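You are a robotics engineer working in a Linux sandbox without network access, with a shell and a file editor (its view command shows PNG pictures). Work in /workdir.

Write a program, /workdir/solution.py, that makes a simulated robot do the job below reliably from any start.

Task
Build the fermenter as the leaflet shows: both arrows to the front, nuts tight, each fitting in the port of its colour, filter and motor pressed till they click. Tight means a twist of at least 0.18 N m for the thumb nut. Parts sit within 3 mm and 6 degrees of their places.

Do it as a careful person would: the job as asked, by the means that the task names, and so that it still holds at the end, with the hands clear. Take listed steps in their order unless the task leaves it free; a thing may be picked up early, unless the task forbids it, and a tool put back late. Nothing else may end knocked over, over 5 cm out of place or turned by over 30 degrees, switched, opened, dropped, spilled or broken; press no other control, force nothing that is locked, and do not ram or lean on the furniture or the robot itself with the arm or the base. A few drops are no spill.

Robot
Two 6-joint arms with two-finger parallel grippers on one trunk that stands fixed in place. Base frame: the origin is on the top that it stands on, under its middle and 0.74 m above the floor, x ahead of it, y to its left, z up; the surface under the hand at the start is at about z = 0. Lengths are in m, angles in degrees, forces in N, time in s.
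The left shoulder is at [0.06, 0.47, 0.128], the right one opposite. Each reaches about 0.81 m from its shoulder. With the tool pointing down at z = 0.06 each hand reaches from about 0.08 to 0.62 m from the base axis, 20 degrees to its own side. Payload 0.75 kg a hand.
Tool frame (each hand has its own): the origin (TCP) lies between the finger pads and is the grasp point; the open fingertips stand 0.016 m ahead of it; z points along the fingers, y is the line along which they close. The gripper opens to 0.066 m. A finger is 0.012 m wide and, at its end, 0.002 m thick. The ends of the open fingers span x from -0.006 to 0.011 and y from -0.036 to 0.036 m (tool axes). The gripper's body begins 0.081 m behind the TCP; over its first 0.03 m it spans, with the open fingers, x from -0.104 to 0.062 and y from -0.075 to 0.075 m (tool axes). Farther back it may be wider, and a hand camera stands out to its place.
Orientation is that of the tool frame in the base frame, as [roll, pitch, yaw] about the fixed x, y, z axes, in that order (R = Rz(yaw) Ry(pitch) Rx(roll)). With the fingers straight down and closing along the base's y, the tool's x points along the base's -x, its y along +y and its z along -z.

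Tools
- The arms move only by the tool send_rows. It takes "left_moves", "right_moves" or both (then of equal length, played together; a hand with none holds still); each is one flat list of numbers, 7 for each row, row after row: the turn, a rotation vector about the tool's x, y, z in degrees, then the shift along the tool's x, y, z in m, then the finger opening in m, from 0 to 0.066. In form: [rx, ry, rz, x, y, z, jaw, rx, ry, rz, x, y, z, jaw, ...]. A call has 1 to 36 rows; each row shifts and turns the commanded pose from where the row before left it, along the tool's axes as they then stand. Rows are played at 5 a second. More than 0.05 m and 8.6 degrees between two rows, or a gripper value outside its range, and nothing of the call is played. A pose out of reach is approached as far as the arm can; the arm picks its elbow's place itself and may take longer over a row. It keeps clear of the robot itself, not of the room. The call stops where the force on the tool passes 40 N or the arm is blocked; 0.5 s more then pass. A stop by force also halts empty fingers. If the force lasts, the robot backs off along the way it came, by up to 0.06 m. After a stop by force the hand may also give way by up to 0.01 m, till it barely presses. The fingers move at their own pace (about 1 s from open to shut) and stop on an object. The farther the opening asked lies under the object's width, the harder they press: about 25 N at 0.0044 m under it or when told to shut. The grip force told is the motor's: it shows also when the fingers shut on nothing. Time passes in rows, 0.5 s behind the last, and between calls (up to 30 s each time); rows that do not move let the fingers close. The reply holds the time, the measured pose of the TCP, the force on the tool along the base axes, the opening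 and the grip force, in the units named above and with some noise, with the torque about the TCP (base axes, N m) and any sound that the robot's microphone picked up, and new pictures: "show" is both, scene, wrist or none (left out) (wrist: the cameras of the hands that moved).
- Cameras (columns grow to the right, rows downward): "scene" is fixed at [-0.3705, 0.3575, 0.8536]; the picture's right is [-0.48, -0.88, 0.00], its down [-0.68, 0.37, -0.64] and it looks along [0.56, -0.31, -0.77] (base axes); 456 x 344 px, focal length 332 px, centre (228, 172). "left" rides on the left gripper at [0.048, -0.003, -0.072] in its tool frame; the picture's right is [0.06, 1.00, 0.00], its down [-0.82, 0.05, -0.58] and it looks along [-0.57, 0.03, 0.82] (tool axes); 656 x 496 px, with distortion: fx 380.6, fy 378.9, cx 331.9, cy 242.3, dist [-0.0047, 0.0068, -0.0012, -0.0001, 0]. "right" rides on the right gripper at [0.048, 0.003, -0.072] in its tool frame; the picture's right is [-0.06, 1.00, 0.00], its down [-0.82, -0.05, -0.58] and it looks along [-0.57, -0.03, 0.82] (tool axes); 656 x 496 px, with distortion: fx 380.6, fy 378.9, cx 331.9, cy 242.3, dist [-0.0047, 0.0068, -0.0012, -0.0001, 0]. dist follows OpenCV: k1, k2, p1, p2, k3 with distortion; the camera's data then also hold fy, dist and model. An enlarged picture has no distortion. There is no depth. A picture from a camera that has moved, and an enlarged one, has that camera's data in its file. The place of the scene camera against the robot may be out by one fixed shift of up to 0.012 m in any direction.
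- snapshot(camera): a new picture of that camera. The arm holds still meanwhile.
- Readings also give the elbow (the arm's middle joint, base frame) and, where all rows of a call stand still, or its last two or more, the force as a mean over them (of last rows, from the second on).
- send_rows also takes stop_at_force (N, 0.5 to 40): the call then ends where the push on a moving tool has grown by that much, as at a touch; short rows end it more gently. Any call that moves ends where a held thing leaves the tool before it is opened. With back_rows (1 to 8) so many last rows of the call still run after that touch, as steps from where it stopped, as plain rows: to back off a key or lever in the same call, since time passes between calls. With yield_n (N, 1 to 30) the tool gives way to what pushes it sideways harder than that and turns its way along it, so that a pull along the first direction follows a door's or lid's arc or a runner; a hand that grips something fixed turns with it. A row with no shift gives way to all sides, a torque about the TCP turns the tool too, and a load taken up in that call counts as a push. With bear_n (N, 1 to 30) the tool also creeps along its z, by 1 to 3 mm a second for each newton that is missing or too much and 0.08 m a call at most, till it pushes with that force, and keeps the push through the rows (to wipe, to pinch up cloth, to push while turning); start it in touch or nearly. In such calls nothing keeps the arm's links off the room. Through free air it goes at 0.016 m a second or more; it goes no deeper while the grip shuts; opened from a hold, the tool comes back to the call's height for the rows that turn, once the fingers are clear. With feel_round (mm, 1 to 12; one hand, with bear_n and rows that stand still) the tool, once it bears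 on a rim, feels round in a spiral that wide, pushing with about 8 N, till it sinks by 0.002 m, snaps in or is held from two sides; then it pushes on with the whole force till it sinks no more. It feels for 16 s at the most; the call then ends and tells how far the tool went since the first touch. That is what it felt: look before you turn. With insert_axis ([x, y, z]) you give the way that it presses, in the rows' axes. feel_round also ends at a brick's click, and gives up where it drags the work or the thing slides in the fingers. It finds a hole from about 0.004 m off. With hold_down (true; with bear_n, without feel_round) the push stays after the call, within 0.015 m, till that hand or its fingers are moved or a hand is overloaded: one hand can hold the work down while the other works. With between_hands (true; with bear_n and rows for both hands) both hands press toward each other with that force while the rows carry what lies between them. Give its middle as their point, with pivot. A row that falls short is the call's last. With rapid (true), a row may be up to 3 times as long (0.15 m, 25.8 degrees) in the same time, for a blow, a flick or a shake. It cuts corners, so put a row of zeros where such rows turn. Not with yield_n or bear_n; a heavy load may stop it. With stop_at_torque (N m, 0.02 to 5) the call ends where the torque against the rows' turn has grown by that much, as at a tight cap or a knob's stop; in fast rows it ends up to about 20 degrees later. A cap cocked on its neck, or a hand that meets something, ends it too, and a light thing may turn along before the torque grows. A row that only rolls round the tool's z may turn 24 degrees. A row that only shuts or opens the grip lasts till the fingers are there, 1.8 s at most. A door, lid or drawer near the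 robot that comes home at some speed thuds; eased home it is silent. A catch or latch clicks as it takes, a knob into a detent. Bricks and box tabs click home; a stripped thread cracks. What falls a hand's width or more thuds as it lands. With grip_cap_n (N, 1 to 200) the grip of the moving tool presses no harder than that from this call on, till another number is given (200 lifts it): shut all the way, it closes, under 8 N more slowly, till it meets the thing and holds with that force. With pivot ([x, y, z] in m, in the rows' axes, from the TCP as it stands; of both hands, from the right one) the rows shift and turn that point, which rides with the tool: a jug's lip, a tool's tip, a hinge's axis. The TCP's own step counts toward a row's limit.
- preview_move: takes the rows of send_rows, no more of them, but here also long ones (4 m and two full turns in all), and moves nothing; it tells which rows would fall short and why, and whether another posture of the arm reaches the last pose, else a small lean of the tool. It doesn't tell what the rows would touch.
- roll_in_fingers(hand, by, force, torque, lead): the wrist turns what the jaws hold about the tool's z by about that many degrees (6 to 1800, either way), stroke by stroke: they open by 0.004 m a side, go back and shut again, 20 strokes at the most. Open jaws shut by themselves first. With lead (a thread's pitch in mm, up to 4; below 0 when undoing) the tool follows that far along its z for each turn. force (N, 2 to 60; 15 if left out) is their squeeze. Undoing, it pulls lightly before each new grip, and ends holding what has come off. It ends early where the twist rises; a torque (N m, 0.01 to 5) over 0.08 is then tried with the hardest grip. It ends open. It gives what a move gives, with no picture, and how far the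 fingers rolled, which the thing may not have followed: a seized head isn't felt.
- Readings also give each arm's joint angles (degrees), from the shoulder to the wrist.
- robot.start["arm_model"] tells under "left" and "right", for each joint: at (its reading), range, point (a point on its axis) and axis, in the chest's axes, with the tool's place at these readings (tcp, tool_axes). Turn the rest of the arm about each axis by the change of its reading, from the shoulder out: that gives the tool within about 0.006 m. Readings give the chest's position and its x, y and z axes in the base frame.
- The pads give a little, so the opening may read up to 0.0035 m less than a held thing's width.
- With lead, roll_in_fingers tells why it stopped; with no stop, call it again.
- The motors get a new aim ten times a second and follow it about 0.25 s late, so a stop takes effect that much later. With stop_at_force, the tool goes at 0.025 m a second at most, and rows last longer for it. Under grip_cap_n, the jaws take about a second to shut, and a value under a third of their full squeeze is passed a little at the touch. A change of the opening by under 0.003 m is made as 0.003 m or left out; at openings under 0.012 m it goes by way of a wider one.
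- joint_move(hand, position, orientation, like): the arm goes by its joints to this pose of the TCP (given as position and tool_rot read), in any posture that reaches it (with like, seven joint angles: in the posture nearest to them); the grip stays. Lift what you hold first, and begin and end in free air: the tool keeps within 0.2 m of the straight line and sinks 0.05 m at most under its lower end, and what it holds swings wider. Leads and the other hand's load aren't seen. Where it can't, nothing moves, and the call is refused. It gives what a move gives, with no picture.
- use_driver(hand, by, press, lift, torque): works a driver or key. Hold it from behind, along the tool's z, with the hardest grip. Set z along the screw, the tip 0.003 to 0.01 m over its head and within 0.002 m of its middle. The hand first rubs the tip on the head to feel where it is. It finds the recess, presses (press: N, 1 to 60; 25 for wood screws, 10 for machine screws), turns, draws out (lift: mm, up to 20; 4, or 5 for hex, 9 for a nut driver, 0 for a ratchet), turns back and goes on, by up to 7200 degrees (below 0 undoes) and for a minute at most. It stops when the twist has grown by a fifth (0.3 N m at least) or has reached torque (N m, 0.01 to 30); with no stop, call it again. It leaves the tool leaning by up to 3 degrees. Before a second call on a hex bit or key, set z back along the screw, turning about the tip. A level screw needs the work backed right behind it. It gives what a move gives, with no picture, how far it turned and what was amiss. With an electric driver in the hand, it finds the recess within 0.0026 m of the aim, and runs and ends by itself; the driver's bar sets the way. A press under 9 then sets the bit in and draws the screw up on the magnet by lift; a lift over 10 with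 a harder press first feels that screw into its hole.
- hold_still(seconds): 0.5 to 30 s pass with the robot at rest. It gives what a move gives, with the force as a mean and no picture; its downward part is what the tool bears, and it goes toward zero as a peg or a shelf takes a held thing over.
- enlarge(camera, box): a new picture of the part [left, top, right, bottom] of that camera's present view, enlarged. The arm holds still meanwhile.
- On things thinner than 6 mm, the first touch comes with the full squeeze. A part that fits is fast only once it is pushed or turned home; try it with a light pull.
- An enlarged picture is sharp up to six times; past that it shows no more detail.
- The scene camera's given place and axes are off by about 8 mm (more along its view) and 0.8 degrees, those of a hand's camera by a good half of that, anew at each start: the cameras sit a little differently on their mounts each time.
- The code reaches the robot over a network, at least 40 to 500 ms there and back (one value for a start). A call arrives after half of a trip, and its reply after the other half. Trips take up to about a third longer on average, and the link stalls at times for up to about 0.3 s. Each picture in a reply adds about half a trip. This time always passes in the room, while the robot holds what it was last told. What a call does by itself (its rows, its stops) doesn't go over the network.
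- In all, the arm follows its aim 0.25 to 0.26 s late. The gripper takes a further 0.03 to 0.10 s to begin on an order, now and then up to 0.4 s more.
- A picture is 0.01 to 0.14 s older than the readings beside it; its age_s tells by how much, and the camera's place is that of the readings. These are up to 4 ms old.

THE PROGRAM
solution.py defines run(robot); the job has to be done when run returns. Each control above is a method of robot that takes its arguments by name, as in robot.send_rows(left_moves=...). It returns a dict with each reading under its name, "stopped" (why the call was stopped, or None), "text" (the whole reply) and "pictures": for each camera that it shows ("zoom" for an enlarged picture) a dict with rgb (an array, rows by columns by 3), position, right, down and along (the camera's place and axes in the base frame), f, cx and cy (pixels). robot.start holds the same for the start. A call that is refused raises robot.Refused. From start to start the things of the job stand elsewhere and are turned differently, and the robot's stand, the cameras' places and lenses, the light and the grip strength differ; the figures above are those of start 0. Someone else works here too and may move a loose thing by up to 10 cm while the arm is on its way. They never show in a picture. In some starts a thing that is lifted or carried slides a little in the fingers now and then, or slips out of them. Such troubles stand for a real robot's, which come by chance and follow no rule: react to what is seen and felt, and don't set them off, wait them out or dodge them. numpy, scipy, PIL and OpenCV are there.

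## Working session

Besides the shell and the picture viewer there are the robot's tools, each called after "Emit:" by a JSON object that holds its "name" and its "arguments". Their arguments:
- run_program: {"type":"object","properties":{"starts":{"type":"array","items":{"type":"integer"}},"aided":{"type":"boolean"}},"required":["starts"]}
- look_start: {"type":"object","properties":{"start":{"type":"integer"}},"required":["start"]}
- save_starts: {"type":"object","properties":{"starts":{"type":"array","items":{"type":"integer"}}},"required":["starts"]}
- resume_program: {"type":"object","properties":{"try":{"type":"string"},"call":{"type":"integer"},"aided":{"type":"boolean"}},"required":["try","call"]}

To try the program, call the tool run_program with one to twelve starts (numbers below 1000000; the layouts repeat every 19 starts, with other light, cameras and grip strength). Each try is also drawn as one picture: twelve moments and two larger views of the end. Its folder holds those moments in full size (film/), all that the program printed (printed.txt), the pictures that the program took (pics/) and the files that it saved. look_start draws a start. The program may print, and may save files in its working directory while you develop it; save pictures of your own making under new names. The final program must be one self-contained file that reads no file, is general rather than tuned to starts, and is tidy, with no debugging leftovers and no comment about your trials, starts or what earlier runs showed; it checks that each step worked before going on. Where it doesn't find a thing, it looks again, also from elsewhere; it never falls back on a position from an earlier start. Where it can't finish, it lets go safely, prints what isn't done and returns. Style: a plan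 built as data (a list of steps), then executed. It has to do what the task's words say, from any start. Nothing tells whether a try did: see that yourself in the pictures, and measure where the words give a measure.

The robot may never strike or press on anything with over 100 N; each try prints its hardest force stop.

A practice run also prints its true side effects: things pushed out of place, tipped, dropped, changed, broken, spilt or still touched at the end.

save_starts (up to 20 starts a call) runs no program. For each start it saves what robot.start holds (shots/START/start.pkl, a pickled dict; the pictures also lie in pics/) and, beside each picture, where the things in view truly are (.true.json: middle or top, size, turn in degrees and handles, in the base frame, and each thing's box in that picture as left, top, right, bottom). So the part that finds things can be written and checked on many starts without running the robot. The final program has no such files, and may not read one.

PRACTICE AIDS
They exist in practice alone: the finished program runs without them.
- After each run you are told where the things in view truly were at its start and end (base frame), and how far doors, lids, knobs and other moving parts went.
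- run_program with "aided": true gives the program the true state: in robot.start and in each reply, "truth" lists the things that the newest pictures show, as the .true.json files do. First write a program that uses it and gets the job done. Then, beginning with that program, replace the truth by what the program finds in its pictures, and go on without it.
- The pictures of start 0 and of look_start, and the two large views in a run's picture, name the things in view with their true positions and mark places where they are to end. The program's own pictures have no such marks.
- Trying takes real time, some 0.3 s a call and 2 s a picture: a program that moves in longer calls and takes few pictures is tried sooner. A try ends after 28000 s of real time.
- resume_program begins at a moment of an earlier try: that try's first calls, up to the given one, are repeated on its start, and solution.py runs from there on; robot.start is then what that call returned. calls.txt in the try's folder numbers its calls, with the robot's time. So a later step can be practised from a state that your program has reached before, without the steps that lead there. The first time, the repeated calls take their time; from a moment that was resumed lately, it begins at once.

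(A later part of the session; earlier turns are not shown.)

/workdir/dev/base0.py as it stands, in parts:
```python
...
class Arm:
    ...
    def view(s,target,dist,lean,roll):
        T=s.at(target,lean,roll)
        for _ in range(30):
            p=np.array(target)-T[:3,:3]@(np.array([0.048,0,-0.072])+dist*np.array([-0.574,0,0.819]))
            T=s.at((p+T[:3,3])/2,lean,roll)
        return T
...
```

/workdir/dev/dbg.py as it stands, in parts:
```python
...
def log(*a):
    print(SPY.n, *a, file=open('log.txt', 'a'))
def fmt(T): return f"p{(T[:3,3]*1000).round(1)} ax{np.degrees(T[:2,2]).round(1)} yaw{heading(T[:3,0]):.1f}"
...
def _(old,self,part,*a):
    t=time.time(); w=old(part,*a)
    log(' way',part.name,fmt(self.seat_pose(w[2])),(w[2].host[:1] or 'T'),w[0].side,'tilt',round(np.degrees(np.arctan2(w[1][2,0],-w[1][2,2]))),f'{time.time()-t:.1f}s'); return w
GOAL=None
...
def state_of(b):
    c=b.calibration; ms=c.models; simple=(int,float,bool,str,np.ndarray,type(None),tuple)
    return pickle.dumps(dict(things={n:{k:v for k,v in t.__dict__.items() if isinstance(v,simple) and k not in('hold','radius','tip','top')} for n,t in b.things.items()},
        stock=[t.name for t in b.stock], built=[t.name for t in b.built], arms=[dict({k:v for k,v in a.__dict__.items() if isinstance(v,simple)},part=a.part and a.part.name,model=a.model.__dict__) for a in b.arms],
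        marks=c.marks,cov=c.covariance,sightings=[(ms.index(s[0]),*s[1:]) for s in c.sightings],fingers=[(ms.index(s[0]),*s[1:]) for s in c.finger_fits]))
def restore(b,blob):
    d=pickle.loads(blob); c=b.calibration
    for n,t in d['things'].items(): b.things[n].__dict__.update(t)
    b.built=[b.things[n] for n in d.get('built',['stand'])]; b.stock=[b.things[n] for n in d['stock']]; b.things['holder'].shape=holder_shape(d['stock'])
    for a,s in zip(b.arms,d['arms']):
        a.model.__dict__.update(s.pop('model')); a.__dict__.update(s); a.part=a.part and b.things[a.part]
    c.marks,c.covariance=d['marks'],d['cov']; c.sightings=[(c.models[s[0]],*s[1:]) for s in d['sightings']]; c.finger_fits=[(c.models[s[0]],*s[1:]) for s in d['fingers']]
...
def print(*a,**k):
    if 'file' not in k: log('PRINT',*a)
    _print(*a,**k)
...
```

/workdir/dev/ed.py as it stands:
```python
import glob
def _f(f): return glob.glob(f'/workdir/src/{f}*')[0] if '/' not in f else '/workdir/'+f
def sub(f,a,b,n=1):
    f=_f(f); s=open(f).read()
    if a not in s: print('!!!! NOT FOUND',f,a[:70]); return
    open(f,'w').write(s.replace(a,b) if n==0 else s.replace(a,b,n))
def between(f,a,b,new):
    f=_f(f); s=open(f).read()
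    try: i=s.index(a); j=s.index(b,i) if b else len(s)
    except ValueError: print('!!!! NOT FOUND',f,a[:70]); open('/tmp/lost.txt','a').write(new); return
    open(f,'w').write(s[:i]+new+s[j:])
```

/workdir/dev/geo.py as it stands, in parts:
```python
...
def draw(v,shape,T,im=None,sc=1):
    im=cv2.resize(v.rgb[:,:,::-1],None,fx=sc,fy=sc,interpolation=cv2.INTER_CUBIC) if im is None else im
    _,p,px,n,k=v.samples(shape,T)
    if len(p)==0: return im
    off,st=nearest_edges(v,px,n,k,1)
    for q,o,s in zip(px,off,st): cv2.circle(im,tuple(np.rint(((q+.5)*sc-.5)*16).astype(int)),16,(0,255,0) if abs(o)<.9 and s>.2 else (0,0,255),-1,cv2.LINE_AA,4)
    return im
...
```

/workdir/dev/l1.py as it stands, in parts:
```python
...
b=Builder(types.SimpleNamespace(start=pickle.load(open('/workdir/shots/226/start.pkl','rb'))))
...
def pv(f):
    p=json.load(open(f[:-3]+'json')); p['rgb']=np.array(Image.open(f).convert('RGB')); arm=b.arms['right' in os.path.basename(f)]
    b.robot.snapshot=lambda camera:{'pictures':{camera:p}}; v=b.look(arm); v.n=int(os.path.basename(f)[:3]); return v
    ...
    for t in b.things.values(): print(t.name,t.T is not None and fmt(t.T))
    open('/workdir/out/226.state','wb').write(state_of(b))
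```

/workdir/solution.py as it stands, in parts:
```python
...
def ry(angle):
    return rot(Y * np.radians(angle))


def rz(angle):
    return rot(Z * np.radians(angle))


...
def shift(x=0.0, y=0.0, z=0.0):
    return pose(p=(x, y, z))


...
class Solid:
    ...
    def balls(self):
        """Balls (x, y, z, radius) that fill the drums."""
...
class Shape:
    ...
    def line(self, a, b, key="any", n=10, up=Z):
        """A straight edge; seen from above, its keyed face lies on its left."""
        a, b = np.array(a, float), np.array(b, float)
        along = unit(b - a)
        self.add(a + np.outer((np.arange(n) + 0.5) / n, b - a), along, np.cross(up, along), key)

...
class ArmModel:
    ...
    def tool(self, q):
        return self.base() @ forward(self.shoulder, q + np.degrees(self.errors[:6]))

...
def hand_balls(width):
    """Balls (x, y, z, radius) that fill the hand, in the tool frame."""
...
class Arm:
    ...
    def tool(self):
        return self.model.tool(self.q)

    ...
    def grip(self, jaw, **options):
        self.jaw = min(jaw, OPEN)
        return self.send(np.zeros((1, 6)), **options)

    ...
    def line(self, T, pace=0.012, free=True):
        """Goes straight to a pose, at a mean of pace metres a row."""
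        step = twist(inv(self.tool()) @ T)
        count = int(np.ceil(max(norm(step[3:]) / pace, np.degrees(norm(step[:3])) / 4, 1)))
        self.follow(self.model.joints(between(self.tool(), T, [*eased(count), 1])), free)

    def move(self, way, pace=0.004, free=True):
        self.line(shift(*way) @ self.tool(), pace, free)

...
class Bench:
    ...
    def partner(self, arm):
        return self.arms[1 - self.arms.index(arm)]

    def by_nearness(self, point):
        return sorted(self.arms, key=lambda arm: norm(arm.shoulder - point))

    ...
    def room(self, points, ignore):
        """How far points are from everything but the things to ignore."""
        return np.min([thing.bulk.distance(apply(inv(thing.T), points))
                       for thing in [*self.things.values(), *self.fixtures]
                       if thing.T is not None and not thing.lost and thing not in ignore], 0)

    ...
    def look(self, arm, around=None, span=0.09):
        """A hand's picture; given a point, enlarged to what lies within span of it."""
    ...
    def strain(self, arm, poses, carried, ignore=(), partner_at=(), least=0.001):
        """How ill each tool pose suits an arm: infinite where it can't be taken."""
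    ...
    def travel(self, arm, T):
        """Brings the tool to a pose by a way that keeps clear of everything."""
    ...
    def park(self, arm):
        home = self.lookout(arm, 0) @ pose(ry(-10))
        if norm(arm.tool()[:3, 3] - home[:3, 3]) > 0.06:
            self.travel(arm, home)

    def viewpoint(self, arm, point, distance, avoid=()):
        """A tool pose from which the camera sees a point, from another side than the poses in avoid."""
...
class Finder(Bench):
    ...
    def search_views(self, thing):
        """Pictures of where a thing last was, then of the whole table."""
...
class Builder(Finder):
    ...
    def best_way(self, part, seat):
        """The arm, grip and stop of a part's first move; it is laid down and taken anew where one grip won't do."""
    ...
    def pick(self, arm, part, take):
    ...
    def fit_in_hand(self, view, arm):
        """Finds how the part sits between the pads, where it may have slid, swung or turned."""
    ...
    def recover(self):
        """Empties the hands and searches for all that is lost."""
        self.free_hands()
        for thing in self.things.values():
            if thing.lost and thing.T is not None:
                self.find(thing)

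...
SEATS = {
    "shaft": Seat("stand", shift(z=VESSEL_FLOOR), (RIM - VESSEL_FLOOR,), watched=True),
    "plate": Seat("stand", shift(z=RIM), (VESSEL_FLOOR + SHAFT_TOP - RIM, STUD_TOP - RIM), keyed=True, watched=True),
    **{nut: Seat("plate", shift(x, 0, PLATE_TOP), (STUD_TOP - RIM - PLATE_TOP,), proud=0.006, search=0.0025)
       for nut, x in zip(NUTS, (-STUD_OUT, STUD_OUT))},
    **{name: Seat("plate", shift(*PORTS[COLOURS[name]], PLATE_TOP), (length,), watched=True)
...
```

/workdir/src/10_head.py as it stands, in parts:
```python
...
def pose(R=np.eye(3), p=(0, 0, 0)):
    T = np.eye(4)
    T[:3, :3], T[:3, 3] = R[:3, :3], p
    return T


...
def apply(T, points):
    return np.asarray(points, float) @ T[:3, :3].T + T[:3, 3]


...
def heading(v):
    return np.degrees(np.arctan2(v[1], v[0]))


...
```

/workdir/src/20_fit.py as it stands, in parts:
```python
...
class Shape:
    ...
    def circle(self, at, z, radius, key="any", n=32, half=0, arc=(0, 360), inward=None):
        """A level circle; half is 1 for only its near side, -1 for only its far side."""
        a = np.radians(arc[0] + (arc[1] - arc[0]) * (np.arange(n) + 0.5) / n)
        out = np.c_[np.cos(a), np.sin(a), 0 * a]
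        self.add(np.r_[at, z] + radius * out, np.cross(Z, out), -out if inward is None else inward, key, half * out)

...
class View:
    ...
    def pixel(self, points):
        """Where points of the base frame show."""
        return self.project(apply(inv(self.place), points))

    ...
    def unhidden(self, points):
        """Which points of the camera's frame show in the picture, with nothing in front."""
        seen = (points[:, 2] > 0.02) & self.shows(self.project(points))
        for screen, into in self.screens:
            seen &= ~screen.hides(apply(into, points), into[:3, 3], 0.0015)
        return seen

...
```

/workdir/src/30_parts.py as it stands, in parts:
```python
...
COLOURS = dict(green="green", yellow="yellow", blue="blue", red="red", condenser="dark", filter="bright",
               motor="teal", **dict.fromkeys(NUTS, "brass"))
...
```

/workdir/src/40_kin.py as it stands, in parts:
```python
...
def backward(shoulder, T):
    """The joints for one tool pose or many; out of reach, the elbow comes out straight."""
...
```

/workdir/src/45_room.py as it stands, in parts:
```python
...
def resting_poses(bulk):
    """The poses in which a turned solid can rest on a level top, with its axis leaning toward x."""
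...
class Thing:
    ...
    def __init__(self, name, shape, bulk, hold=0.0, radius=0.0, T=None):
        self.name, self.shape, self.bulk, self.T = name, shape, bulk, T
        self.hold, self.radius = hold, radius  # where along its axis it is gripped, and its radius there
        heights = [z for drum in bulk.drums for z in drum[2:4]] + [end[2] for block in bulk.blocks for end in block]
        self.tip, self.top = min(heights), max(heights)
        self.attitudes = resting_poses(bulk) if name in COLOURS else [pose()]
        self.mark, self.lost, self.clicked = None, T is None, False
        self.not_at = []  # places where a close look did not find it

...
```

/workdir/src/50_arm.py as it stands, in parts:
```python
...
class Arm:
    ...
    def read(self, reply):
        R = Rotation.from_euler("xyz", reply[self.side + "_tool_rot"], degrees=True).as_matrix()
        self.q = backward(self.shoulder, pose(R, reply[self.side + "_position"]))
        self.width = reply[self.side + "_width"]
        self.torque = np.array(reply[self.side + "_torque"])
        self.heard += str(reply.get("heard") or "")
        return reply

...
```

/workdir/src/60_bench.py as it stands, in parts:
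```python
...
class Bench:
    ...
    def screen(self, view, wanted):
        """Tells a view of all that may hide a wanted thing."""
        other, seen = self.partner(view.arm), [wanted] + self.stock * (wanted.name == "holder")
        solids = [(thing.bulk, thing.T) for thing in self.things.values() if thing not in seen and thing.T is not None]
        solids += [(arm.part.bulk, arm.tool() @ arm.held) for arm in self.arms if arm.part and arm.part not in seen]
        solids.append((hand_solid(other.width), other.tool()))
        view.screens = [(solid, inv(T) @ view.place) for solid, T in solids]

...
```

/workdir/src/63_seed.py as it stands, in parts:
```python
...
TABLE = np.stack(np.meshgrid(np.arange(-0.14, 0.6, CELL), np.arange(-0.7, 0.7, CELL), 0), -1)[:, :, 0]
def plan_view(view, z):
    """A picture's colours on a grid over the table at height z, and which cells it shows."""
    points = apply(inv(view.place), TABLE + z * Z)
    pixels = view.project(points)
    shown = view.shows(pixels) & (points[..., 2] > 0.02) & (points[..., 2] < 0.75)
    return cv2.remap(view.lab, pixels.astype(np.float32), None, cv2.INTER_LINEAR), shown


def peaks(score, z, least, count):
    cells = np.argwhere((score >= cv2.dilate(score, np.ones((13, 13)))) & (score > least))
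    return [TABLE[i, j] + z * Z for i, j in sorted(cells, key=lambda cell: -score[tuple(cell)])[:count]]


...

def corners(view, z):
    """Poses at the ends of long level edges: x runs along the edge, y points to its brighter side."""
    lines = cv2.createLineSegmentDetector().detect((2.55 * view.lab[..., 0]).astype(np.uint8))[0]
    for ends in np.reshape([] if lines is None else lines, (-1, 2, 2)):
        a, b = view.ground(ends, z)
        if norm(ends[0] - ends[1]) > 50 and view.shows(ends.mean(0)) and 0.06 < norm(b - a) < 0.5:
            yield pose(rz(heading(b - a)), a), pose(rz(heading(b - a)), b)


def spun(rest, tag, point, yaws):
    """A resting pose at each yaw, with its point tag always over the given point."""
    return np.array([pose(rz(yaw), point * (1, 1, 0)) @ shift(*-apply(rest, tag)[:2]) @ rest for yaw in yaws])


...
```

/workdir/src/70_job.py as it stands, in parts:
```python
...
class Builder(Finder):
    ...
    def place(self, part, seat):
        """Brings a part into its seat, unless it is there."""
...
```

View /workdir/out/m.png

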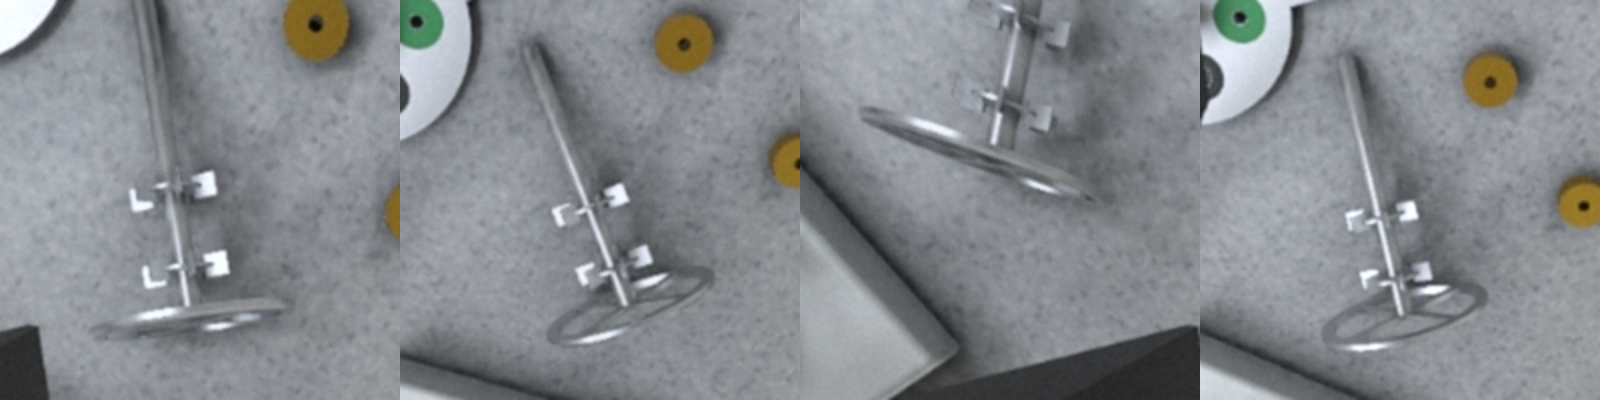

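```bash
cd /workdir && python - <<'EOF'
exec(open('/workdir/dev/ed.py').read())
sub('45','''resting_poses(bulk) if name in COLOURS else [pose()]''','''resting_poses(bulk) if name in (*COLOURS, "shaft") else [pose()]''')
sub('63','''def corners(view, z):''','''def clutter(view, z):
    """The places at height z that are richest in edges, apart from those of known things."""
    lab, _ = plan_view(view, z)
    free = view.unhidden(apply(inv(view.place), TABLE + z * Z).reshape(-1, 3)).reshape(TABLE.shape[:2])
    slope = np.hypot(*(cv2.Sobel(lab[..., 0], -1, 1 - k, k, scale=1 / 8) for k in (0, 1)))
    edges = slope ** 2 / (slope ** 2 + 4 ** 2) * cv2.erode(free.astype(np.uint8), np.ones((9, 9)))
    return peaks(cv2.GaussianBlur(edges, (0, 0), 9), z, 0.1, 4)


def corners(view, z):''')
EOF
cat > dev/l2.py <<'EOF'
__name__='x'
exec(open('/workdir/dev/l1.py').read())
restore(b,open('/workdir/out/226.state','rb').read())
sh=b.things['shaft']; print([fmt(a) for a in sh.attitudes])
ims=[]
for f in fs:
    n=int(os.path.basename(f)[:3])
    if not 79<=n<=139: continue
    v=pv(f); v.arm.q=v.q; b.screen(v,sh); t=time.time()
    pts=clutter(v,0.035); im=v.rgb[:,:,::-1].copy(); out=[]
    for p in pts:
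        poses=spun(sh.attitudes[1],0.03*Z,p,range(0,360,6))
        fit=b.fit(v,sh,poses,0.01,6); draw(v,sh.shape,fit.T,im); cv2.circle(im,v.pixel(p).astype(int),5,(255,0,255),2)
        out.append(f'{p[:2].round(3)} {fit.hits}/{fit.count} {apply(v.place@fit.T,0.073*Z).round(3)} {heading((v.place@fit.T)[:,2]):.0f}')
    print(n,f'{time.time()-t:.1f}s',' | '.join(out)); cv2.putText(im,str(n),(5,490),0,1,(0,255,255),2); ims.append(cv2.resize(im,(394,298)))
    v.arm.q=backward(v.arm.shoulder,v.arm.first_view.told@inv(v.arm.model.nominal_mount))
ims+= [ims[0]*0]*(-len(ims)%5)
cv2.imwrite('/workdir/out/m.png',np.vstack([np.hstack(ims[i:i+5]) for i in range(0,len(ims),5)]))
EOF
python dev/l2.py
```

```text
['p[0. 0. 0.] ax[0. 0.] yaw0.0', 'p[-27.9   0.   46.9] ax[54.9  0. ] yaw180.0']
79 2.9s [0.192 0.152] 60/135 [0.157 0.189 0.026] 130 | [-0.002  0.036] 35/81 [-0.014  0.096  0.026] 90 | [ 0.022 -0.03 ] 42/163 [-0.002  0.022  0.026] 120 | [0.226 0.048] 65/155 [0.187 0.039 0.026] 173
81 2.7s [0.198 0.16 ] 63/101 [0.155 0.192 0.026] 131 | [0.55  0.536] 47/132 [0.553 0.599 0.026] 84 | [0.19  0.288] 28/162 [0.179 0.289 0.026] 127 | [0.362 0.296] 35/76 [0.327 0.259 0.026] -137
83 3.4s [0.082 0.252] 43/139 [0.115 0.221 0.026] -43 | [0.36 0.29] 29/81 [0.378 0.238 0.026] -101 | [0.188 0.282] 59/173 [0.193 0.297 0.026] 63 | [0.374 0.094] 42/87 [0.388 0.056 0.026] -103
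86 3.4s [0.192 0.154] 93/173 [0.159 0.195 0.026] 130 | [0.014 0.264] 49/169 [0.035 0.207 0.026] -94 | [0.078 0.262] 56/150 [0.12  0.224 0.026] -31 | [ 0.058 -0.19 ] 32/114 [ 0.084 -0.168  0.026] 46
88 3.6s [0.004 0.262] 45/167 [0.032 0.207 0.026] -88 | [0.072 0.274] 41/147 [0.07  0.284 0.026] 45 | [-0.04  -0.022] 141/173 [-0.004 -0.025  0.026] -1 | [-0.036  0.012] 141/173 [-0.003  0.014  0.026] -1
91 2.9s [ 0.226 -0.166] 47/115 [ 0.182 -0.161  0.026] -171 | [ 0.598 -0.306] 26/165 [ 0.6   -0.328  0.026] -33 | [ 0.598 -0.248] 30/153 [ 0.535 -0.239  0.026] 177 | [ 0.598 -0.186] 24/153 [ 0.548 -0.211  0.026] -170
94 2.7s [0.372 0.07 ] 36/77 [0.387 0.113 0.026] 107 | [ 0.232 -0.156] 67/138 [ 0.182 -0.162  0.026] -173 | [ 0.25 -0.1 ] 68/132 [ 0.183 -0.099  0.026] 172 | [0.362 0.242] 16/31 [0.336 0.275 0.026] 139
96 3.0s [0.038 0.166] 59/149 [0.035 0.105 0.026] -97 | [ 0.036 -0.008] 55/133 [-0.007 -0.03   0.026] -152 | [0.368 0.07 ] 54/130 [0.4   0.031 0.026] -47 | [ 0.118 -0.16 ] 37/126 [ 0.096 -0.177  0.026] -139
98 3.1s [0.036 0.162] 53/149 [0.028 0.1   0.026] -82 | [ 0.016 -0.026] 49/173 [-0.017 -0.026  0.026] -163 | [-0.036  0.018] 55/164 [0.026 0.022 0.026] 7 | [ 0.096 -0.156] 36/128 [ 0.156 -0.119  0.026] 8
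102 3.4s [0.188 0.154] 104/167 [0.16  0.196 0.026] 131 | [0.06  0.192] 40/124 [0.039 0.242 0.026] 95 | [-0.14 -0.4 ] 23/74 [-0.187 -0.381  0.026] 154 | [ 0.024 -0.032] 51/133 [-0.024  0.008  0.026] 145
104 3.3s [0.192 0.152] 95/165 [0.156 0.192 0.026] 132 | [0.224 0.052] 52/140 [0.188 0.044 0.026] 169 | [0.36  0.284] 27/73 [0.38  0.246 0.026] -100 | [0.004 0.034] 29/84 [ 0.024 -0.022  0.026] -69
106 3.3s [0.194 0.148] 71/135 [0.171 0.192 0.026] 125 | [0.206 0.06 ] 28/104 [0.231 0.061 0.026] -19 | [0.272 0.246] 36/168 [0.311 0.193 0.026] -38 | [0.364 0.284] 58/123 [0.299 0.282 0.026] -173
109 3.3s [0.548 0.53 ] 46/173 [0.598 0.478 0.026] -55 | [0.364 0.282] 37/106 [0.311 0.27  0.026] 179 | [0.358 0.344] 35/97 [0.307 0.338 0.026] -168 | [0.286 0.254] 38/124 [0.243 0.302 0.026] 141
112 2.9s [0.042 0.172] 68/154 [0.014 0.23  0.026] 121 | [ 0.036 -0.004] 61/147 [ 0.006 -0.038  0.026] -140 | [0.358 0.268] 42/83 [0.37  0.318 0.026] 105 | [0.178 0.17 ] 63/153 [0.12  0.176 0.026] 173
114 2.7s [0.362 0.266] 27/59 [0.369 0.308 0.026] 116 | [0.374 0.074] 47/125 [0.406 0.036 0.026] -47 | [ 0.014 -0.032] 20/76 [0.015 0.018 0.026] 76 | [ 0.25 -0.12] 48/132 [ 0.184 -0.103  0.026] 173
117 2.0s [ 0.23  -0.156] 26/103 [ 0.245 -0.173  0.026] -42 | [ 0.452 -0.046] 41/98 [ 0.467 -0.071  0.026] -50
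119 1.7s [ 0.352 -0.346] 57/119 [ 0.348 -0.392  0.026] -82
122 3.4s [0.55  0.552] 65/156 [0.595 0.536 0.026] -18 | [0.356 0.316] 28/76 [0.343 0.287 0.026] -125 | [0.17 0.51] 21/132 [0.123 0.482 0.026] -130 | [0.426 0.698] 32/173 [0.472 0.645 0.026] -58
124 3.1s [0.166 0.186] 66/138 [0.219 0.222 0.026] 35 | [0.106 0.256] 42/138 [0.158 0.266 0.026] -3 | [0.36  0.292] 35/88 [0.372 0.244 0.026] -105 | [0.558 0.528] 51/135 [0.608 0.487 0.027] -55
127 3.5s [0.194 0.152] 98/167 [0.156 0.193 0.026] 131 | [0.014 0.268] 40/132 [0.041 0.212 0.026] -88 | [0.078 0.274] 61/161 [0.111 0.333 0.026] 66 | [0.12  0.062] 48/166 [0.147 0.044 0.026] 6
129 3.1s [0.002 0.264] 52/148 [-0.024  0.207  0.026] -135 | [0.068 0.278] 55/154 [0.013 0.297 0.026] 140 | [-0.004 -0.2  ] 36/106 [ 0.001 -0.15   0.026] 64 | [-0.074 -0.182] 79/129 [-0.131 -0.159  0.026] 160
132 2.8s [ 0.536 -0.622] 53/160 [ 0.577 -0.608  0.026] 16 | [ 0.162 -0.502] 25/174 [ 0.203 -0.534  0.026] -24 | [ 0.296 -0.346] 28/101 [ 0.332 -0.36   0.026] -29
135 3.0s [ 0.152 -0.17 ] 26/86 [ 0.109 -0.202  0.026] -125 | [ 0.164 -0.46 ] 32/173 [ 0.214 -0.449  0.026] 5 | [ 0.598 -0.314] 30/168 [ 0.599 -0.34   0.026] -46 | [ 0.598 -0.378] 24/160 [ 0.604 -0.383  0.025] -24
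137 2.6s [0.37  0.068] 37/92 [0.379 0.102 0.026] 112 | [ 0.122 -0.162] 37/126 [ 0.095 -0.182  0.026] -139 | [ 0.222 -0.16 ] 64/132 [ 0.17  -0.153  0.026] 176 | [0.25  0.186] 5/28 [0.235 0.145 0.026] -92
139 2.8s [0.008 0.164] 53/153 [0.02  0.173 0.026] 56 | [-0.036  0.026] 54/154 [-0.023  0.065  0.026] 111 | [ 0.022 -0.024] 47/173 [-0.02  -0.025  0.026] -167 | [-0.14  -0.422] 47/171 [-0.133 -0.358  0.026] 82
```

View /workdir/out/m.png

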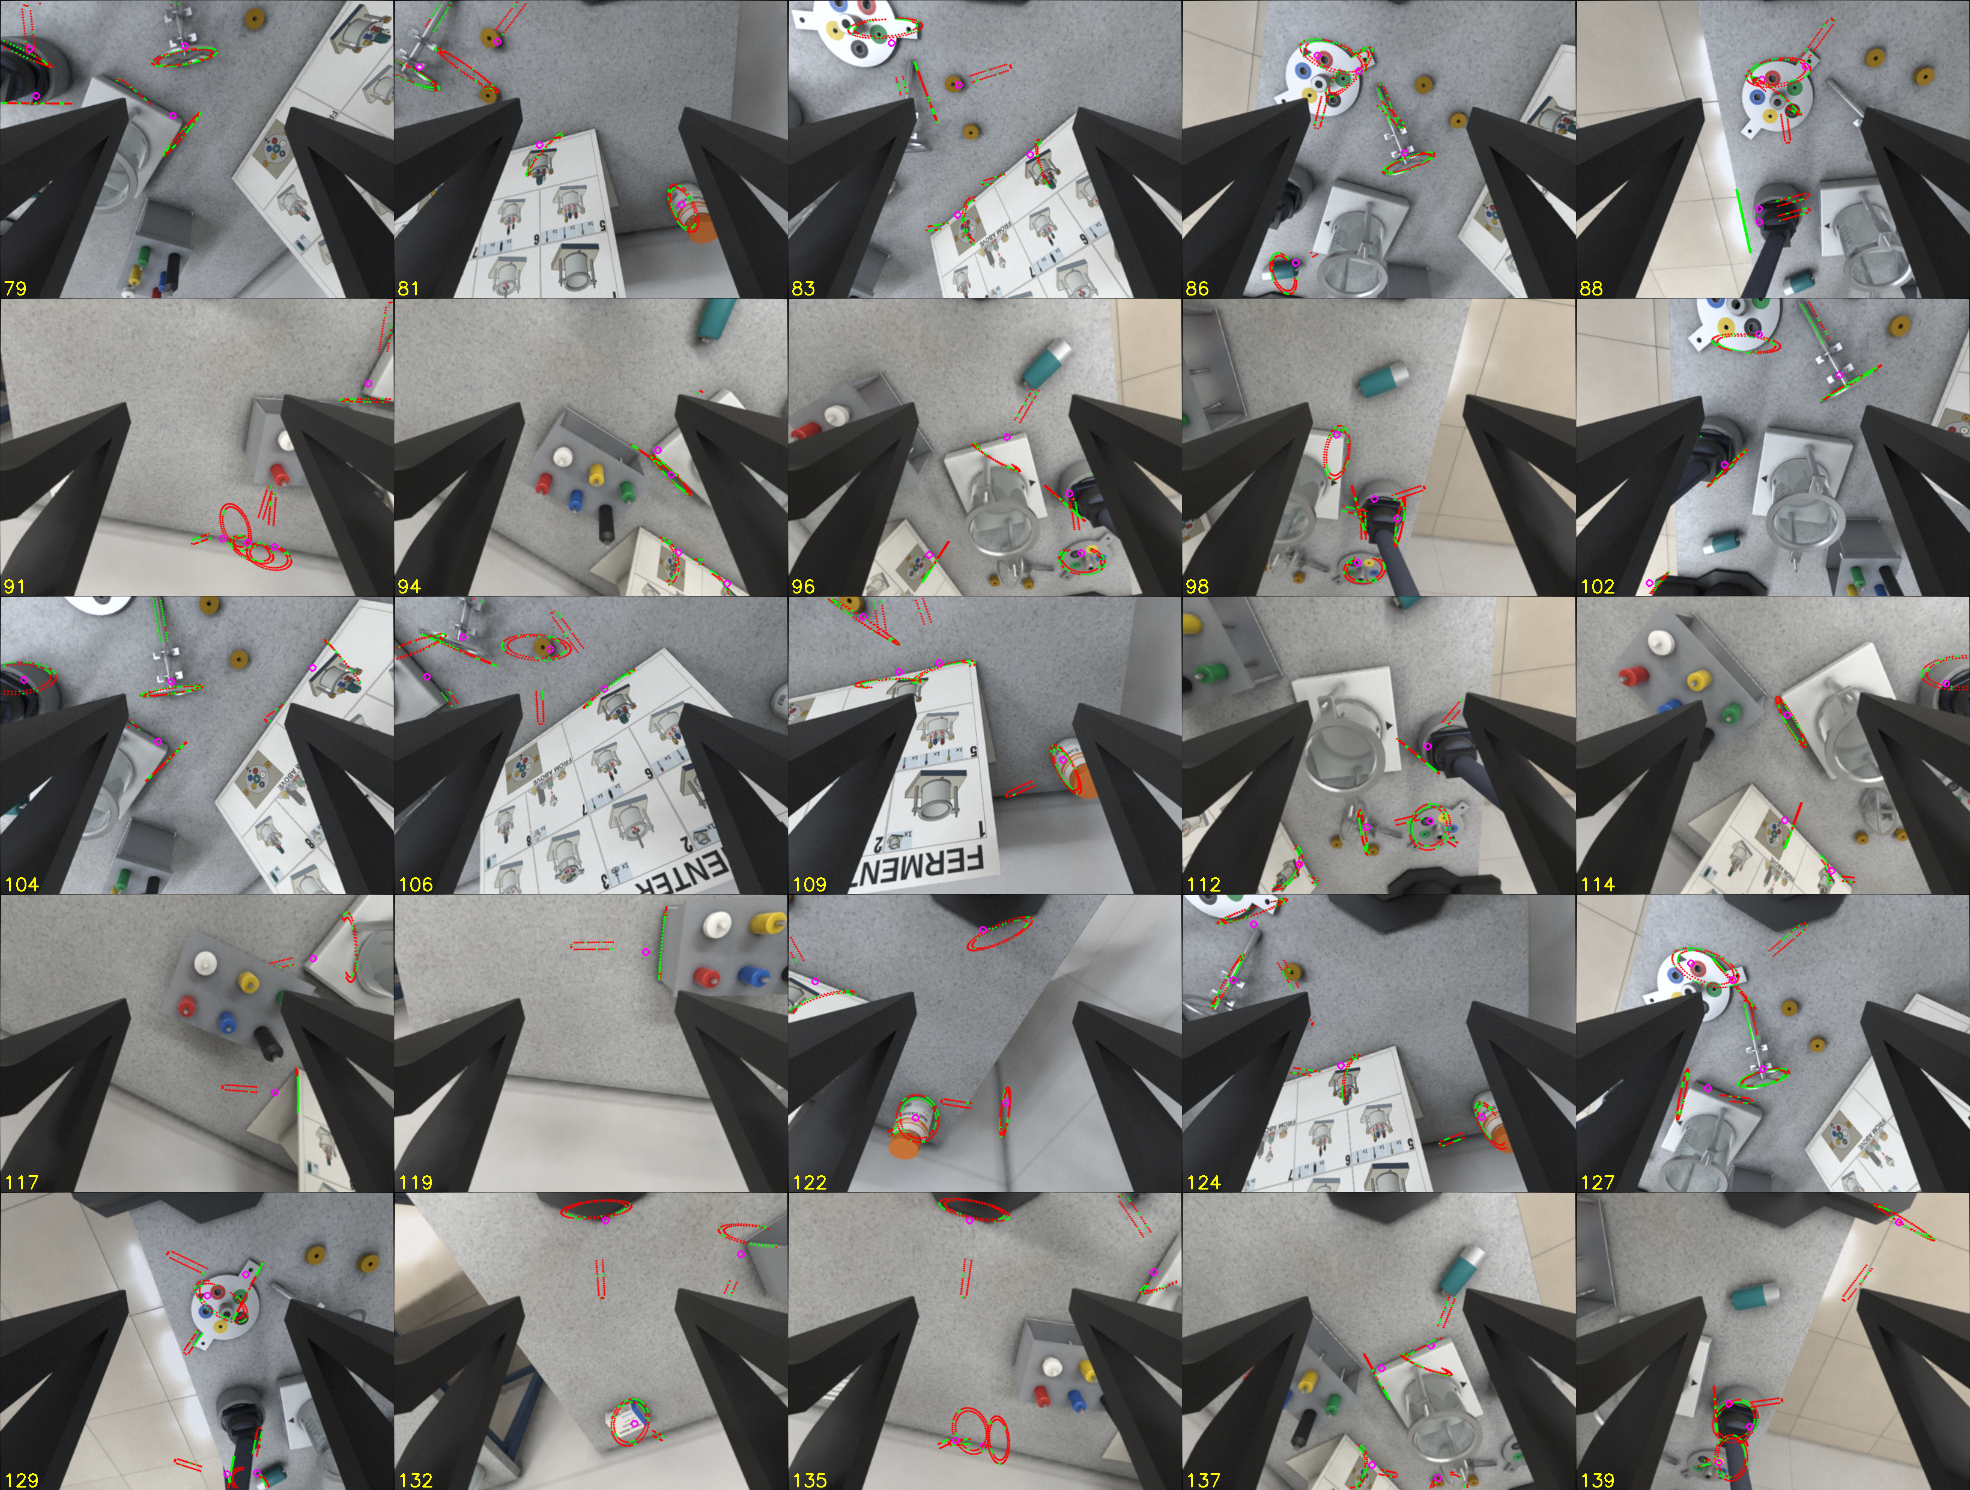

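```bash
cd /workdir && cat > dev/lay.py <<'EOF'

STOP=('place','plate'); ONLY_LOOK=False
_perform2=perform
def perform(b,skill,name):
    if (skill,name)==('place','shaft') and not RESUME:
        sh=b.things[name]; rng=np.random.default_rng(int(abs(b.arms[0].q.sum())*1e4))
        def setup(*a):
            arm,take,stop=b.best_way(sh,SEATS[name]); p0=sh.T[:3,3]; b.pick(arm,sh,take); balls=sh.bulk.balls()
            for _ in range(20000):
                p=p0+np.r_[rng.normal(0,0.08,2),0]; yaw=rng.uniform(0,360)
                L=pose(rz(yaw),p)@sh.attitudes[1]
                if (b.room(apply(L,balls[:,:3]),[sh])-balls[:,3]).min()<0.005: continue
                Ts=np.array([pose(rz(yaw),p)@shift(-0.04,0,0.006)@pose(ry(a))@shift(-0.047) for a in np.linspace(0,72,7)])
                best=None
                for spin in (0,180):
                    held=arm.held@pose(rz(spin+heading(inv(arm.held)[:3,0])))
                    c=b.strain(arm,Ts@inv(held),hand_balls(0.03),[sh],least=0.01).sum()
                    if np.isfinite(c): best=held
                if best is not None: break
            else: raise StopIteration
            arm.held=best; b.travel(arm,shift(z=0.03)@Ts[0]@inv(best))
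            for T in Ts[::2]: arm.line(T@inv(best)); b.fit_in_hand(b.look(arm),arm)
            arm.part=None; arm.grip(0.04); arm.line(arm.tool()@shift(z=-0.02)); arm.move(0.06*Z,0.01); sh.T=L; b.park(arm)
            sh.lost,sh.T=True,shift(*p0[:2],-1); log('PRINT SET UP',fmt(L))
        b.setup=setup; _perform2(b,'setup',name)
        if ONLY_LOOK:
            pickle.dump((SPY.n,state_of(b)),open(f'state/place_shaft.pkl','wb')); log('PRINT RESUME AT',SPY.n); c=None
            for k,v in zip(range(13),b.search_views(sh)):
                c=next((t['centre'] for t in v.truth if t['name']=='stirrer shaft'),c)
            sh.T=shift(*c[:2]); arm=b.by_nearness(np.array(c))[0]; used=[]; b.park(b.partner(arm))
            for k in range(4):
                used.append(b.viewpoint(arm,np.array(c),0.25,used)); b.travel(arm,used[-1]); b.look(arm)
                if k<2: b.look(arm,np.array(c),0.085)
            raise StopIteration
    if (skill,name)==('place','shaft'):
        old=b.place
        def place(*a): b.recover(); old(*a)
        b.place=place
    return _perform2(b,skill,name)
EOF
(cat src/*.py dev/dbg.py dev/lay.py; echo "ONLY_LOOK=True") > solution.py; python -c "import ast;ast.parse(open('solution.py').read())"
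```

```text
(no output)
```

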